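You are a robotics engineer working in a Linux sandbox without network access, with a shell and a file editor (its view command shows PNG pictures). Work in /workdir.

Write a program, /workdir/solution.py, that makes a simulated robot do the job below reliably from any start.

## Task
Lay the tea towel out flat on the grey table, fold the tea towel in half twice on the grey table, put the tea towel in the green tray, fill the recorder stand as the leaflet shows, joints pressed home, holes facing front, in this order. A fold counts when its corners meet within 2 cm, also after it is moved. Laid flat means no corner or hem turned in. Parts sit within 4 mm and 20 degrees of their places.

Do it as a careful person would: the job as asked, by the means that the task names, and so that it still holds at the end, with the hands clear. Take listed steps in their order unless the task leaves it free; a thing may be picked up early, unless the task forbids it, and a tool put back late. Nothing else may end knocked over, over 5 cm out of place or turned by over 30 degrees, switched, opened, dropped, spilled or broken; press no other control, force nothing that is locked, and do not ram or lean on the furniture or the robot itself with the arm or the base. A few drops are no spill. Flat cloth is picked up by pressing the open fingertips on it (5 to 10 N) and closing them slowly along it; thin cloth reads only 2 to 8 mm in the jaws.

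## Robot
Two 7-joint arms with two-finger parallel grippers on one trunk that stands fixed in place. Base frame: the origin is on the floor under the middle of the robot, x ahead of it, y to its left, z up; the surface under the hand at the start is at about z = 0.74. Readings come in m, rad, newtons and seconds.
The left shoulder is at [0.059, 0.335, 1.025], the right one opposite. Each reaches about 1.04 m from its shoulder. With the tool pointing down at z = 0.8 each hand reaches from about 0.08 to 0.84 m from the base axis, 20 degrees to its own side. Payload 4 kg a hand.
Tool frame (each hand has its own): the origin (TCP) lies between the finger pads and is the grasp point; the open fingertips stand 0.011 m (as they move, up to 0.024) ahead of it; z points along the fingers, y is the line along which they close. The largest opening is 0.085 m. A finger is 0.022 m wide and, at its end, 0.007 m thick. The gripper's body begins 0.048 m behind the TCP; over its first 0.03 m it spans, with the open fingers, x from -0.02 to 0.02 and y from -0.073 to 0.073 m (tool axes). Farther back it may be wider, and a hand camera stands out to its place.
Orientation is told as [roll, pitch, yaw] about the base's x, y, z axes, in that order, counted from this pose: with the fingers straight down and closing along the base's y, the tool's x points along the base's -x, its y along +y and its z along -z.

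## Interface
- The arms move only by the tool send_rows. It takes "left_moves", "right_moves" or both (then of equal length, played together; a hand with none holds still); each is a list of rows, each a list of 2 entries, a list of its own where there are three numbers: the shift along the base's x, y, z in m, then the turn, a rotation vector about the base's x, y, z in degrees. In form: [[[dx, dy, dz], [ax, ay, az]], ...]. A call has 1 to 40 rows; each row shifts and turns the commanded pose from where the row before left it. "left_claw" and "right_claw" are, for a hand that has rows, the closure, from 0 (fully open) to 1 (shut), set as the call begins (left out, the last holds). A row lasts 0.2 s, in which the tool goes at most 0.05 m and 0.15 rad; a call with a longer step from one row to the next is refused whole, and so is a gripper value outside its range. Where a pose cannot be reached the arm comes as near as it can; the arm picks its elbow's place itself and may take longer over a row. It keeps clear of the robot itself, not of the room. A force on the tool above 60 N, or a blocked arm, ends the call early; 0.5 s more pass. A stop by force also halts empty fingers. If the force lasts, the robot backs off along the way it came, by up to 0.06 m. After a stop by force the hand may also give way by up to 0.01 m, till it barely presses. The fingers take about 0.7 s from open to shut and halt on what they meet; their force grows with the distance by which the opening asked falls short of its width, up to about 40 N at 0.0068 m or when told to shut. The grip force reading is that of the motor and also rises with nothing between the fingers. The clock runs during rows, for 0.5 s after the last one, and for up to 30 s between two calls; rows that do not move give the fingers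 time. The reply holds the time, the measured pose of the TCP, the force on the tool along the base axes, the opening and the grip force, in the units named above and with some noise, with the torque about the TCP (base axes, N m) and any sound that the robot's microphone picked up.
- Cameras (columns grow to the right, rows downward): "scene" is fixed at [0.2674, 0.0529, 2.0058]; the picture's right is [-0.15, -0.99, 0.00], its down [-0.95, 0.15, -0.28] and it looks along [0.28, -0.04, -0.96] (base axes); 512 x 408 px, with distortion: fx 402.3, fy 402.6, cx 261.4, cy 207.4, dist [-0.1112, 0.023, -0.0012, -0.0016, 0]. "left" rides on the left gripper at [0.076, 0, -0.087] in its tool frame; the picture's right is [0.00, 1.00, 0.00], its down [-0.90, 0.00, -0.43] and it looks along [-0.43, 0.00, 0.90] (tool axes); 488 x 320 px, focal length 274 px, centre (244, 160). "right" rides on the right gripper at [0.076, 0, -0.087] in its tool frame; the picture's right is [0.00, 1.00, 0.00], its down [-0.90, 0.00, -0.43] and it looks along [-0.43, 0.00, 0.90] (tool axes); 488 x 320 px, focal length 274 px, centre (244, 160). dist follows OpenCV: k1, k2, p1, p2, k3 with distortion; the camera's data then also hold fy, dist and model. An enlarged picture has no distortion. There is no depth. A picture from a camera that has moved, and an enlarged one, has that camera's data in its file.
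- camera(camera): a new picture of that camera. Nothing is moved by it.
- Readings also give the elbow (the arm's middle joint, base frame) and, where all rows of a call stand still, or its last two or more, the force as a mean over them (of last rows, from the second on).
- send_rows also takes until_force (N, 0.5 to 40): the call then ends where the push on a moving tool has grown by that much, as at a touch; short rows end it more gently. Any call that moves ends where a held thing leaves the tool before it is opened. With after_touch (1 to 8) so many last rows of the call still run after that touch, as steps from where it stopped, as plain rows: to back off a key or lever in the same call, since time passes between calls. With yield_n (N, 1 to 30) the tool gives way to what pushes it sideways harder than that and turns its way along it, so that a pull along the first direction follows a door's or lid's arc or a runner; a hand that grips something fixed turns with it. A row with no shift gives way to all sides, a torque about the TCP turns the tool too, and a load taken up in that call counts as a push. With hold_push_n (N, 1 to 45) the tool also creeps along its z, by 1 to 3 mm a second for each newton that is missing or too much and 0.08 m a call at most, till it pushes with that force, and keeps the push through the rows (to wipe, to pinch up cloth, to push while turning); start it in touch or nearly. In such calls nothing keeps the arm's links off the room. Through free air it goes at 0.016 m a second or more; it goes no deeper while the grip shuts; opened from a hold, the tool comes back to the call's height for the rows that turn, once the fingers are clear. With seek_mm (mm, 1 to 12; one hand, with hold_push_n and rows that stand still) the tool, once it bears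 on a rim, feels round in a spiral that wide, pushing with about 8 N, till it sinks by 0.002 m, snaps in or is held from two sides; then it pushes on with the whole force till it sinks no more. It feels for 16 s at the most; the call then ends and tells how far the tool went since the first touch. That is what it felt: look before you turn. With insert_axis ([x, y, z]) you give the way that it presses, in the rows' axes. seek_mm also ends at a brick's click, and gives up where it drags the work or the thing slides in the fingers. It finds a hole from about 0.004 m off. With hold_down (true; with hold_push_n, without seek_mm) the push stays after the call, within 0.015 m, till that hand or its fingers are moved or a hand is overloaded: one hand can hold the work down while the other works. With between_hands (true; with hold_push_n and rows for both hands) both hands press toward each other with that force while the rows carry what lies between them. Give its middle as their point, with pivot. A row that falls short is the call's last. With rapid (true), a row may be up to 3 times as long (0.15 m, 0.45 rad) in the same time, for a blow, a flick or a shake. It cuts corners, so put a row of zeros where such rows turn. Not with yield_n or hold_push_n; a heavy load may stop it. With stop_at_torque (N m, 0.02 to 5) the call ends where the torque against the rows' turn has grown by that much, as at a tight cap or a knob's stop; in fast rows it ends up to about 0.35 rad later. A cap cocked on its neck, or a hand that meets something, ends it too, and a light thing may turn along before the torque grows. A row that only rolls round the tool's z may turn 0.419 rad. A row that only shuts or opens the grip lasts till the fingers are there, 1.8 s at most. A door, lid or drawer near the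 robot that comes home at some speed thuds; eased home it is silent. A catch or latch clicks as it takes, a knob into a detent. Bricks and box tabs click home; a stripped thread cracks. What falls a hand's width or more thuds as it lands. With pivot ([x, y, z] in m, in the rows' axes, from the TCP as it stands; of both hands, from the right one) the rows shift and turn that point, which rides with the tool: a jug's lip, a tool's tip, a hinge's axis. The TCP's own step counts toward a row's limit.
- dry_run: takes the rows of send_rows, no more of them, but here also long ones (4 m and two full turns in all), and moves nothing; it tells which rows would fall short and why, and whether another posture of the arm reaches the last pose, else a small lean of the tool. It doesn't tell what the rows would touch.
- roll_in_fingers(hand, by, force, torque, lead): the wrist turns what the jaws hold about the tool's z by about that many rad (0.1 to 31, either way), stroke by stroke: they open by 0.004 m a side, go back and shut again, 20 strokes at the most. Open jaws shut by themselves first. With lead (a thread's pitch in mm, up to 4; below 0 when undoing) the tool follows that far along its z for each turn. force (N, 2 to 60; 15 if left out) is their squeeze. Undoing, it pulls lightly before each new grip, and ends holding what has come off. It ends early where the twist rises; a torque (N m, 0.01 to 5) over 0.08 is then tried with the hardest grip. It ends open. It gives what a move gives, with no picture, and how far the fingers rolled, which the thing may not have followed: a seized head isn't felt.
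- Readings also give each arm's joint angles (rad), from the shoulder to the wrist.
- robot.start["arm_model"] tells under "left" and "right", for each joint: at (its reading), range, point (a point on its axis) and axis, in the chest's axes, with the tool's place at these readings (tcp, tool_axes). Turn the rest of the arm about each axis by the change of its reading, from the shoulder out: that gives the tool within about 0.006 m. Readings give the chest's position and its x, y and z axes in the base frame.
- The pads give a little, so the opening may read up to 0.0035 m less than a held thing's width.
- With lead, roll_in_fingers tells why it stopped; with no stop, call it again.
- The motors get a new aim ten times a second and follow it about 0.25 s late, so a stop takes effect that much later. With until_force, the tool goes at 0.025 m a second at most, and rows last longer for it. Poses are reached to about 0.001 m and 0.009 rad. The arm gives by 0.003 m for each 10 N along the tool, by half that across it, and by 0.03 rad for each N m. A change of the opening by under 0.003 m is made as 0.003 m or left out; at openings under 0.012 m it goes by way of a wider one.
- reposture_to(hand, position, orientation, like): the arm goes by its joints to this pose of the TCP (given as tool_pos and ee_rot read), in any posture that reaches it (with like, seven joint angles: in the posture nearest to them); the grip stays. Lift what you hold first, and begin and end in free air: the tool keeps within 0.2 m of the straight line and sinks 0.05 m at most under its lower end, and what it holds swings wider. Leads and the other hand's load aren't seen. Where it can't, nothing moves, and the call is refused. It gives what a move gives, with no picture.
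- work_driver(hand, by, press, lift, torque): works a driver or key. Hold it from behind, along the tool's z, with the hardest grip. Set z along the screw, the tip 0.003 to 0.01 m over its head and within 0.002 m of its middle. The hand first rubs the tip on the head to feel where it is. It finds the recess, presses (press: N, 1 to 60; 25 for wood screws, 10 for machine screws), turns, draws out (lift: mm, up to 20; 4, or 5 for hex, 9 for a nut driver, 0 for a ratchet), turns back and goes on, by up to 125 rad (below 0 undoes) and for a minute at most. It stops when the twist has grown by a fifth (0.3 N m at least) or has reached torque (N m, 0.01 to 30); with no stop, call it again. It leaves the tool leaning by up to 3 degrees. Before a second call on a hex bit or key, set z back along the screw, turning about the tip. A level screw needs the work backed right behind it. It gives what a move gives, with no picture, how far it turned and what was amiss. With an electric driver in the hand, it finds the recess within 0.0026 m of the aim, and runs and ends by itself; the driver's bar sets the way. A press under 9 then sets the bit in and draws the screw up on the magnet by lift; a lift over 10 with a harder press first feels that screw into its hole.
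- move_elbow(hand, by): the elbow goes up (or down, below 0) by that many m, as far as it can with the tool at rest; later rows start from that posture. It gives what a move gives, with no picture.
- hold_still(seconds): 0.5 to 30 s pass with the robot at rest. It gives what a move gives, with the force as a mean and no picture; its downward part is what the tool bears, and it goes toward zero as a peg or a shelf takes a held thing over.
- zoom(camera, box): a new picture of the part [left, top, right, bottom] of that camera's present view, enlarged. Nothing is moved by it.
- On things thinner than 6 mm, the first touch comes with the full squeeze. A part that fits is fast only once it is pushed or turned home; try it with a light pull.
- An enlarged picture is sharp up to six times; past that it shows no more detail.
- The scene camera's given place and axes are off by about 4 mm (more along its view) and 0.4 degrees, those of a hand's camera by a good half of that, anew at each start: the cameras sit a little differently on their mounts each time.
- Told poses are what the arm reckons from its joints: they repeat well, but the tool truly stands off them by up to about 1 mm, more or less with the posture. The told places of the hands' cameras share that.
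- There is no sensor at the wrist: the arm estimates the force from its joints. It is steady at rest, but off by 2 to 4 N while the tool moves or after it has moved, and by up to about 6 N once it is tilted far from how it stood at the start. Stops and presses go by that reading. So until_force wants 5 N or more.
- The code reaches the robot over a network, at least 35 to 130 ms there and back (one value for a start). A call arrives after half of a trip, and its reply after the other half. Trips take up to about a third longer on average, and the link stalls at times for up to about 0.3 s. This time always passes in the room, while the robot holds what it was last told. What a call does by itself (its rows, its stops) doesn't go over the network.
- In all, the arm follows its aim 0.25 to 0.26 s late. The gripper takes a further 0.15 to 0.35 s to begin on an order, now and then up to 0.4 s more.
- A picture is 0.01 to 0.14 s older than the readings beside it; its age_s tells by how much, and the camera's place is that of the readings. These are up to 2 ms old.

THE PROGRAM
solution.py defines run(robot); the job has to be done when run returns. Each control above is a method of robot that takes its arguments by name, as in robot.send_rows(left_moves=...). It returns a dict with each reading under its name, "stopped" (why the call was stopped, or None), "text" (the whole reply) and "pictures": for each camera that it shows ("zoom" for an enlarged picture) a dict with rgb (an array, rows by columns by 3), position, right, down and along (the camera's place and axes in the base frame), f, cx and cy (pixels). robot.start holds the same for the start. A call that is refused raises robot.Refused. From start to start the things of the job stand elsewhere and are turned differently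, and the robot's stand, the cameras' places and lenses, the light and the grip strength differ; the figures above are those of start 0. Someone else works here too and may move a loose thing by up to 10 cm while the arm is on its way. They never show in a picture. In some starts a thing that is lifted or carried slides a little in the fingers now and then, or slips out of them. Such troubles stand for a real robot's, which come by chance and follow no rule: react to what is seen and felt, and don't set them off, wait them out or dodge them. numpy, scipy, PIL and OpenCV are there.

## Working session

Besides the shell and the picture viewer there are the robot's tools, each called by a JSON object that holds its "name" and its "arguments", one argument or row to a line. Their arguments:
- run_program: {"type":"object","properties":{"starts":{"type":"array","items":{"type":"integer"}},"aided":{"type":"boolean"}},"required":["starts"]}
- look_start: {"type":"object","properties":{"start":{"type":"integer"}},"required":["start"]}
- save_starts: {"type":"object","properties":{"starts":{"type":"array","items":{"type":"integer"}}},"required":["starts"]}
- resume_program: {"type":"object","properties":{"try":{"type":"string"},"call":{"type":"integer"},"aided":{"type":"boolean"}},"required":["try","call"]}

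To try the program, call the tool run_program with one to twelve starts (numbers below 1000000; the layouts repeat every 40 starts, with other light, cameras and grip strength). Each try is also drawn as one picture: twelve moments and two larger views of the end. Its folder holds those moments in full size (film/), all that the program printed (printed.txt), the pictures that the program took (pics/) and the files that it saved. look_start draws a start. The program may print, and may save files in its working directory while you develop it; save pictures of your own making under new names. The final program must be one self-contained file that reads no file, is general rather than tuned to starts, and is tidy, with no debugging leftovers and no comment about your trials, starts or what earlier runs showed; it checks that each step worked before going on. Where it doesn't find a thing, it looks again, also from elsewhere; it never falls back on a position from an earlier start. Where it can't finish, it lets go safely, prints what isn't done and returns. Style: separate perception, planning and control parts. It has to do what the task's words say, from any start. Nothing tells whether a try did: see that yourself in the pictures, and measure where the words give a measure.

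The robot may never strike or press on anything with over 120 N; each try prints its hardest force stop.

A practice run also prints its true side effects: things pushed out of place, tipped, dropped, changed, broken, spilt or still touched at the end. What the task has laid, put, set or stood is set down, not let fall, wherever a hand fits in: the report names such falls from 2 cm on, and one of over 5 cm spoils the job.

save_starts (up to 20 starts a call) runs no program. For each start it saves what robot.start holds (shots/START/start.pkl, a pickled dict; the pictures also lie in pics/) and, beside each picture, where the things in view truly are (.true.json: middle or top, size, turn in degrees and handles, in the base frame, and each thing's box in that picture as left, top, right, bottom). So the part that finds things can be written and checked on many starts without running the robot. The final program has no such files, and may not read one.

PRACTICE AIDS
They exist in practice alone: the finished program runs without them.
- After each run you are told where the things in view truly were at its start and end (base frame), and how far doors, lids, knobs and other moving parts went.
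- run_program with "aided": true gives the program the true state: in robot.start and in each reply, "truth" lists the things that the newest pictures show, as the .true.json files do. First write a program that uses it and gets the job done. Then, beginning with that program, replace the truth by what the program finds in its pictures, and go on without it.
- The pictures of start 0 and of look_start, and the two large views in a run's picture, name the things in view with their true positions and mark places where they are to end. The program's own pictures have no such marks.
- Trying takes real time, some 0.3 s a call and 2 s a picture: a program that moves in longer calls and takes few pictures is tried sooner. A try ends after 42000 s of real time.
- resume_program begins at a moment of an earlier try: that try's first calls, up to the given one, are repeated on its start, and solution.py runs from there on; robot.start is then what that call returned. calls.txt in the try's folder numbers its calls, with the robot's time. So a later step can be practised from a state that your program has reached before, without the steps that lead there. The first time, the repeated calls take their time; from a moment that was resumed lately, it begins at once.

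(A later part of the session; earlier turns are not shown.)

```bash
cd /workdir && ls && wc -l src/*.py dev/*.py
```

```text
dev
pics
runs
shots
solution.py
src
start0
view
    88 src/00_head.py
   131 src/10_picture.py
   176 src/20_scene.py
    74 src/30_towel.py
   217 src/40_parts.py
   217 src/50_reach.py
    54 src/55_scene.py
   116 src/65_grasps.py
   118 src/70_arms.py
    58 src/75_survey.py
   243 src/90_recorder.py
    34 dev/base.py
     7 dev/build.py
    13 dev/cam.py
   101 dev/ctl.py
     6 dev/ed.py
    19 dev/heaps.py
    17 dev/kin.py
    14 dev/mo.py
    13 dev/mont.py
    12 dev/pk.py
  1492 dev/sol.py
    17 dev/t1.py
    22 dev/t2.py
    24 dev/t3.py
    35 dev/t4.py
    31 dev/t5.py
    25 dev/t6.py
    56 dev/tow.py
     6 dev/tru.py
     9 dev/x1.py
  3445 total
```

```bash
cd /workdir && cat src/00_head.py src/10_picture.py src/40_parts.py
```

```text
"""Folds the tea towel into the tray, then fills the recorder stand.

The file has three parts: perception (pictures to poses), planning (poses to
hand poses, no robot calls) and control (the moves, each with its check).
Lengths are in metres, angles in degrees, places in the base frame.
"""
import contextlib
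import itertools
from dataclasses import dataclass, field, replace

import cv2
import numpy as np
from scipy import ndimage, optimize
from scipy.spatial.transform import Rotation
import os, sys, pickle, time  # DBG
LOG = open('log.txt', 'a') if os.path.basename(os.path.dirname(os.getcwd())) == 'runs' else sys.stdout  # DBG
def log(*a): print(*[np.round(x, 4).tolist() if isinstance(x, (np.ndarray, float)) else x for x in a], file=LOG, flush=True)  # DBG
KEEP = []  # DBG

HANDS = ('left', 'right')
SIDE = {'left': 1, 'right': -1}
UP = np.array([0.0, 0.0, 1.0])
TABLE_Z = 0.74
TABLE_SIZE = np.array([0.64, 1.2])
TRAY_SIZE = np.array([0.28, 0.225])
TRAY_RIM_Z = TABLE_Z + 0.03


class Trouble(Exception):
    """A step did not work."""


def heading(degrees):
    return np.array([np.cos(np.radians(degrees)), np.sin(np.radians(degrees))])


def bearing(vector):
    return float(np.degrees(np.arctan2(vector[1], vector[0])))


def wrap(degrees, half=180.0):
    return (degrees + half) % (2 * half) - half


def length(vector):
    return float(np.linalg.norm(vector))


def unit(vector):
    vector = np.asarray(vector, float)
    return vector / (np.linalg.norm(vector, axis=-1, keepdims=True) + 1e-12)


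def at_height(points, z):
    points = np.asarray(points, float)[..., :2]
    return np.concatenate([points, np.broadcast_to(z, points.shape[:-1])[..., None]], -1)


def turned(axis, degrees):
    return Rotation.from_rotvec(np.asarray(axis, float) * degrees, degrees=True).as_matrix()


def outside(*gaps):
    """Signed distance from a shape that is bounded in several directions at right angles."""
    gaps = np.array(gaps)
    return np.linalg.norm(np.maximum(gaps, 0), axis=0) + np.minimum(gaps.max(0), 0)


@dataclass(eq=False)
class Frame:
    """A place and a direction on the table."""
    origin: np.ndarray
    angle: float

    @property
    def axes(self):
        return np.array([heading(self.angle), heading(self.angle + 90)])

    def world(self, local):
        return self.origin + np.asarray(local, float) @ self.axes

    def local(self, points):
        return (np.asarray(points, float)[..., :2] - self.origin) @ self.axes.T

    def corners(self, size):
        return self.world(np.array([[1, 1], [-1, 1], [-1, -1], [1, -1]]) * np.asarray(size) / 2)


# ============================================================================
# Perception
# ============================================================================

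PICTURE_SIZE = np.array([488, 320])
FOCAL = 274.0


class Picture:
    """A hand camera's picture, with the camera's place corrected by its mount error."""

    def __init__(self, data, mount=np.zeros(6), grey=None):
        self.data = data
        self.rgb = np.asarray(data['rgb'])
        told = np.array([data['right'], data['down'], data['along']], float)
        self.position = np.array(data['position'], float) + mount[:3] @ told
        self.axes = Rotation.from_rotvec(mount[3:]).as_matrix() @ told
        self.f = float(data['f'])
        self.centre = np.array([data['cx'], data['cy']], float) - 0.5
        self.tones = tones(self.rgb, grey) if grey is not None else None
        self.maps = {}

    def like(self, colour):
        if colour not in self.maps:
            self.maps[colour] = likeness(colour, self.tones)
        return self.maps[colour]

    def pixels(self, points):
        seen = (np.asarray(points, float) - self.position) @ self.axes.T
        return self.centre + self.f * seen[..., :2] / np.maximum(seen[..., 2:], 1e-3)

    def rays(self, pixels):
        return unit(at_height((np.asarray(pixels, float) - self.centre) / self.f, 1.0) @ self.axes)

    def on_plane(self, pixels, z):
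        rays = self.rays(pixels)
        return self.position + rays * ((z - self.position[2]) / rays[..., 2:])

    def shows(self, pixels):
        """Which pixels lie in the picture and clear of the open fingers."""
        inside = ((pixels >= 1) & (pixels <= np.array(self.rgb.shape[1::-1]) - 2)).all(-1)
        side, down = np.moveaxis((pixels - self.centre) / self.f, -1, 0)
        return inside & ~((np.abs(side) > 0.32) & (down > 0.11))

    def sample(self, image, points):
        """The image's values at a two-dimensional array of points, and which of them are seen."""
        pixels = self.pixels(points).astype(np.float32)
        values = cv2.remap(image.astype(np.float32), pixels[..., 0], pixels[..., 1], cv2.INTER_LINEAR,
                           borderMode=cv2.BORDER_REPLICATE)
        return values, self.shows(pixels)


class Grid:
    """A raster on the table; rows run along the frame's x, columns along its y."""

    def __init__(self, frame, size, step):
        self.frame, self.step = frame, step
        self.shape = np.round(np.asarray(size) / step).astype(int)
        self.points = self.world(np.stack(np.indices(self.shape), -1))

    def world(self, cells):
        return self.frame.world((np.asarray(cells) - (self.shape - 1) / 2) * self.step)

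    def cells(self, points):
        return self.frame.local(points) / self.step + (self.shape - 1) / 2

    def read(self, image, points):
        cells = np.moveaxis(self.cells(points), -1, 0)
        return ndimage.map_coordinates(np.asarray(image, np.float32), cells, order=1)

    def disc(self, diameter):
        size = int(diameter / self.step) // 2 * 2 + 1
        return cv2.getStructuringElement(cv2.MORPH_ELLIPSE, (size, size))


def log_colour(rgb):
    return np.log(cv2.GaussianBlur(rgb.astype(np.float32), (0, 0), 0.6) + 6)


def table_grey(pictures):
    """The commonest dull colour in views of the table: this camera's rendering of its grey."""
    colours = np.concatenate([log_colour(p.rgb)[:200:3, ::3].reshape(-1, 3) for p in pictures])
    colours = colours[(np.ptp(colours, axis=1) < 0.4) & (colours[:, 1] > 3.8)]
    stretch = lambda c: np.stack([(c[:, 0] - c[:, 1]) * 4, (c[:, 2] - c[:, 1]) * 4, c[:, 1]], 1)
    everything = stretch(colours)
    counts = [(np.abs(everything - seed).max(1) < 0.12).sum() for seed in everything[::100]]
    return np.median(colours[np.abs(everything - everything[::100][np.argmax(counts)]).max(1) < 0.12], 0)


def tones(rgb, grey):
    """Redness, blueness and brightness as logarithms, all zero on the grey table."""
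    red, green, blue = np.moveaxis(log_colour(rgb) - grey, -1, 0)
    return np.stack([red - green, blue - green, green], -1).astype(np.float32)


def mount_error(pictures):
    """The shift and turn of a hand camera that make its views of the same details agree."""
    sift, found = cv2.SIFT_create(1500, contrastThreshold=0.02), []
    for picture in pictures:
        large = cv2.resize(cv2.cvtColor(picture.rgb, cv2.COLOR_RGB2GRAY), None, fx=2, fy=2,
                           interpolation=cv2.INTER_CUBIC)
        marks, looks = sift.detectAndCompute(large, None)
        pixels = (np.array([mark.pt for mark in marks]).reshape(-1, 2) - 0.75) / 2
        clear = picture.shows(pixels)
        found.append((pixels[clear], looks[clear]) if clear.sum() > 1 else None)
    pairs = []
    for i, j in itertools.combinations(range(len(pictures)), 2):
        if found[i] and found[j] and length(pictures[i].position - pictures[j].position) > 0.03:
            matches = [(a.queryIdx, a.trainIdx) for a, b in cv2.BFMatcher().knnMatch(found[i][1], found[j][1], 2)
                       if a.distance < 0.75 * b.distance]
            first, second = np.array(matches, int).reshape(-1, 2).T
            pairs.append((i, j, found[i][0][first], found[j][0][second]))
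    spread = np.repeat([0.003, np.radians(0.25)], 3)

    def misses(scaled):
        views = [Picture(p.data, scaled * spread) for p in pictures]
        out = []
        for i, j, first, second in pairs:
            a, b = views[i].rays(first), views[j].rays(second)
            base = unit(views[j].position - views[i].position)
            reach = np.hypot(np.linalg.norm(np.cross(a, base), axis=1), np.linalg.norm(np.cross(b, base), axis=1))
            out.append(np.cross(a, b) @ base / reach * FOCAL)
        return np.concatenate(out + [scaled * 0.3])

    scaled = np.zeros(6)
    for tolerance in (2.0, 0.7, 0.3):
        scaled = optimize.least_squares(misses, scaled, loss='cauchy', f_scale=tolerance).x
    log('mount', scaled * spread * np.repeat([1000, 57.3], 3), (np.abs(misses(scaled)) < .5).sum(), (np.abs(misses(0 * scaled)) < .5).sum(), len(misses(scaled)))  # DBG
    return scaled * spread



# Height and radius in mm along each kind of turned part, from its lower end.
PROFILES = {
    'rod': [(0, 2.6), (170, 2.6), (176, 6.4), (210, 6.4)],
    'foot': [(0, 15.5), (4, 15.3), (14, 11.7), (27, 10.3), (37, 12.3), (45, 14), (54, 13.5), (62, 14.3)],
    'middle': [(0, 8), (15.9, 8), (16, 10.2), (156, 11.7), (156.1, 9), (171, 9)],
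    'head': [(0, 15), (5, 15.6), (15, 15.4), (24, 12.5), (85, 13.3), (93, 15), (99, 15.8), (108, 13.5), (122, 7.5)],
    'disc': [(0, 22), (0.5, 22)],
    'peg': [(0, 5), (28, 5)],
}
PROFILES = {kind: np.array(profile).T / 1000 for kind, profile in PROFILES.items()}
HOLE_HEIGHTS = {'foot': [0.047], 'middle': [0.029, 0.048, 0.067, 0.09, 0.11, 0.131], 'head': [0.079]}
HOLE_WIDTH = {'foot': 0.005, 'middle': 0.005, 'head': 0.01}


@dataclass(eq=False)
class Part:
    """A turned part; `front` is the way its holes face, where that is known."""
    kind: str
    colour: str
    base: np.ndarray
    axis: np.ndarray = field(default_factory=UP.copy)
    front: np.ndarray = None

    @property
    def length(self):
        return PROFILES[self.kind][0, -1]

    @property
    def upright(self):
        return self.axis[2] > 0.97

    @property
    def middle(self):
        return self.at(self.length / 2)

    @property
    def top(self):
        return self.at(self.length)

    @property
    def axes(self):
        """Columns: the front (or else some direction across the axis), the side, the axis."""
        front = self.front if self.front is not None else np.array([-1.0, 0, 0]) if abs(self.axis[2]) > 0.7 else UP
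        side = unit(np.cross(self.axis, front))
        return np.column_stack([np.cross(side, self.axis), side, self.axis])

    def at(self, height):
        return self.base + np.asarray(height)[..., None] * self.axis

    def radius(self, height):
        return np.interp(height, *PROFILES[self.kind])

    def moved(self, shift, turn=np.eye(3), about=None):
        about = self.middle if about is None else about
        return replace(self, base=about + turn @ (self.base - about) + shift, axis=turn @ self.axis,
                       front=None if self.front is None else turn @ self.front)

    def distance(self, points):
        height = (points - self.base) @ self.axis
        across = np.linalg.norm(points - self.at(height), axis=1)
        return outside(across - self.radius(height), np.abs(height - self.length / 2) - self.length / 2)

    def outline(self, camera):
        """Points on the part's outline as seen from the camera's place, and the outward direction at each."""
        height = (camera - self.base) @ self.axis
        toward = camera - self.at(height)
        near, side = unit(toward), unit(np.cross(self.axis, toward))
        heights = np.linspace(0.003, self.length - 0.003, 12 if self.length > 0.01 else 0)
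        radii = self.radius(heights)[:, None]
        grazing = np.minimum(radii / length(toward), 0.95)
        normals = [grazing * near + way * np.sqrt(1 - grazing ** 2) * side for way in (1, -1)]
        points = [self.at(heights) + radii * normal for normal in normals]
        arc = np.radians(np.linspace(-65, 65, 6))[:, None]
        for end, way in ((0.0, -1), (self.length, 1)):
            spokes = np.sin(arc) * side - np.sign(way * (height - end)) * np.cos(arc) * near
            points.append(self.at(end) + self.radius(end) * spokes)
            normal = unit(np.cross(points[-1] - camera, np.cross(self.axis, spokes)))
            normals.append(normal * np.sign((normal * (way * self.axis)).sum(1, keepdims=True)))
        return np.concatenate(points), np.concatenate(normals)

    def __repr__(s): return f'[{s.colour} {s.kind} {np.round(s.middle, 4).tolist()} tilt {np.degrees(np.arccos(np.clip(s.axis[2], -1, 1))):.1f}@{bearing(s.axis):.0f} front {None if s.front is None else round(bearing(s.front))}]'  # DBG


def edge_offsets(picture, part, reach):
    """For each outline point, how far outward the part's edge lies: NaN if there is none, infinite if out of view."""
    points, normals = part.outline(picture.position)
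    step, width = max(0.0002, length(part.middle - picture.position) / picture.f / 3), 8
    count = int(reach / step) + 1
    offsets = np.arange(-count - width, count + width + 1) * step
    lines = points[:, None] + offsets[:, None] * normals[:, None]
    colour, seen = picture.sample(picture.like(part.colour), lines)
    fall = ndimage.correlate1d(colour, np.r_[np.ones(width), 0, -np.ones(width)] / width)[:, width:-width]
    change = ndimage.gaussian_filter1d(picture.sample(picture.rgb, lines)[0], 2, axis=1, order=1)[:, width:-width]
    offsets = offsets[width:-width]
    best = np.argmax(fall * np.sqrt(np.linalg.norm(change, axis=-1)) * (1 - 0.15 * np.abs(offsets) / reach), 1)
    clear = (fall[np.arange(len(best)), best] > 0.3) & (best > 0) & (best < len(offsets) - 1)
    rays = points[:, None] + np.linspace(-0.04, 0.04, 17)[:, None] * unit(points - picture.position)[:, None]
    exposed = part.distance(rays.reshape(-1, 3)).reshape(len(points), -1).min(1) > -0.0005
    return np.where(seen.all(1) & exposed, np.where(clear, offsets[best], np.nan), np.inf)


def agreement(pictures, parts):
    """The share of the parts' outlines, as far as they are in view, that the pictures show in the right place."""
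    offsets = np.concatenate([edge_offsets(picture, part, 0.002) for picture in pictures for part in parts])
    return float((np.abs(offsets) < 0.0012).sum() / max((~np.isinf(offsets)).sum(), len(offsets) / 3))


def tracked(pictures, model, spread, reaches=(0.008, 0.004, 0.002)):
    """The values, likely within `spread`, for which the parts of model(values) have the outlines in the pictures."""
    spread, scaled = np.asarray(spread, float), np.zeros(len(spread))

    def outlines(scaled):
        pairs = [part.outline(picture.position) for picture in pictures for part in model(scaled * spread)]
        return np.concatenate([points for points, _ in pairs]), np.concatenate([normals for _, normals in pairs])

    for reach in reaches:
        offsets = np.concatenate([edge_offsets(picture, part, reach)
                                  for picture in pictures for part in model(scaled * spread)])
        (points, normals), found = outlines(scaled), np.isfinite(offsets)
        slopes = np.column_stack([((outlines(scaled + nudge)[0] - points) * normals).sum(1) * 1000
                                  for nudge in np.eye(len(spread)) / 1000])[found] / 0.001
        offsets, change = offsets[found] / 0.001, np.zeros(len(spread))
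        for tolerance in np.geomspace(reach, reach / 5, 8) / 0.001:
            weighted = slopes.T / (1 + ((offsets - slopes @ change) / tolerance) ** 2)
            change = np.linalg.solve(weighted @ slopes + np.eye(len(spread)), weighted @ offsets - scaled)
        scaled = scaled + change
    return scaled * spread


def refitted(pictures, part, shift=0.005, rise=0.005, tip=5.0):
    """The part where the pictures show it, given how far it may have shifted, risen and tipped."""
    model = lambda v: [part.moved(v[:3], turned(part.axes[:, :2] @ v[3:], 1))]
    return model(tracked(pictures, model, [shift, shift, rise, tip, tip]))[0]


def refitted_in_hand(pictures, part, tcp, axes):
    """A held part, which may have slid or swung between the jaws, and how well the pictures agree with it."""
    slid = lambda start, v: start.moved(axes[:, 0] * v[0] + part.axis * v[1], turned(axes[:, 1], v[2]), tcp)
    fits = []
    for down, swing in itertools.product((0, 0.008, 0.018), (0, -5, 5, -12, 12)):
        start = slid(part, (0, -down, swing))
        found = slid(start, tracked(pictures, lambda v: [slid(start, v)], [0.002, 0.001, 2]))
        fits.append((agreement(pictures, [found]) - 0.1 * bool(down or swing), found))
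    fit, found = max(fits, key=lambda pair: pair[0])
    return found, fit


def strongest(score, count, apart):
    """The cells of the highest separate peaks."""
    cells = np.argwhere((score == ndimage.maximum_filter(score, apart)) & (score > 0.25))
    return cells[np.argsort(-score[tuple(cells.T)])[:count]]


def find_part(pictures, kind, colour, grid, allowed, support):
    """The part, standing or lying anywhere in the allowed cells of the grid; None if it isn't seen."""
    size, radius = PROFILES[kind][0, -1], np.median(PROFILES[kind][1])
    filled = lambda z: mosaic(pictures, grid, colour, z, merge=lambda stack, axis: stack.sum(axis) / np.maximum(stack.count(axis), 2))
    levels = np.linspace(0.8 if kind == 'rod' else 0.1, 0.92, 6) * size
    column = np.mean([filled(BOARD_TOP_Z + level) for level in levels], 0) - 0.5 * filled(BOARD_TOP_Z + size + 0.035)
    guesses = [(grid.world(cell), size / 2, UP, 5 if kind == 'rod' else 0.5)
               for cell in strongest(ndimage.gaussian_filter(column, 1) * allowed, 3, 9)]
    flat = filled(BOARD_TOP_Z - 0.005 + radius) * allowed

    def pattern(x, y):
        edge = box_distance(x, y, (size, 2 * radius))
        return [share(edge < 0) - share((edge > 0.004) & (edge < 0.016))]

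    angles = range(0, 180, 4 if kind == 'rod' else 10)
    lying = np.array([scores(grid, [flat], pattern, size / 2 + 0.02, angle) for angle in angles])
    guesses += [(grid.world(cell), radius, at_height(heading(angles[np.argmax(lying[:, cell[0], cell[1]])]), 0.0), 5)
                for cell in strongest(lying.max(0), 3, 9)]
    fits = [refitted(pictures, Part(kind, colour, at_height(place, support(place) + above) - way * axis * size / 2, way * axis),
                     rise=0.001, tip=tip) for place, above, axis, tip in guesses for way in (1, -1)]
    marks = [agreement(pictures, [part]) - 0.05 * (part.axis[2] < -0.7) for part in fits]
    log('   find', colour, kind, np.sort(marks)[::-1][:4], fits[np.argmax(marks)] if fits else None)  # DBG
    return fits[np.argmax(marks)] if fits and max(marks) > 0.25 else None


def hole_direction(picture, part):
    """The way the part's holes face, if the picture shows them."""
    near = unit(picture.position - part.at((picture.position - part.base) @ part.axis))
    side, angles = np.cross(part.axis, near), np.radians(np.arange(-62, 63, 2))
    light, half = picture.rgb.max(-1), HOLE_WIDTH[part.kind] / 2

    def surface(image, hole, above, aside):
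        heights = hole + above + np.linspace(-0.003, 0.003, 7)
        turn = (angles + aside / part.radius(hole))[:, None]
        spokes = np.cos(turn) * near + np.sin(turn) * side
        values, seen = picture.sample(image, part.at(heights)[:, None] + (part.radius(heights)[:, None, None] + 0.0005) * spokes)
        return values * seen

    marks = []
    for hole in HOLE_HEIGHTS[part.kind]:
        inside = np.mean([surface(light, hole, 0, aside) for aside in np.linspace(-0.8, 0.8, 5) * half], 0)
        spots = [(0.0065, 0), (0, -half - 0.002), (0, half + 0.002)]
        around = np.min([surface(light, hole, *spot) for spot in spots + [(-0.0065, 0)]], 0)
        own = np.mean([surface(picture.like(part.colour), hole, *spot) for spot in spots], 0) > 0.5
        marks.append((own * np.maximum(1 - inside / (around + 1), 0)).max(0))
    marks = np.mean(marks, 0)
    log('   holes', marks.max(), np.degrees(angles[np.argmax(marks)]))  # DBG
    if marks.max() < 0.25:
        return None
    angle = np.average(angles, weights=np.maximum(marks - 0.7 * marks.max(), 0))
    return np.cos(angle) * near + np.sin(angle) * side


def stand_discs(stand):
    return [Part('disc', colour, at_height(stand.world([SEAT_X[colour], 0]), STAND_TOP_Z)) for colour in COLOURS]


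def refitted_stand(pictures, stand):
    """The stand's frame from the rims of its discs, and how much of them agrees with it."""
    frame = lambda v: Frame(stand.origin + v[:2], stand.angle + v[2])
    found = frame(tracked(pictures, lambda v: stand_discs(frame(v)), [0.005, 0.005, 3]))
    return found, agreement(pictures, stand_discs(found))
```

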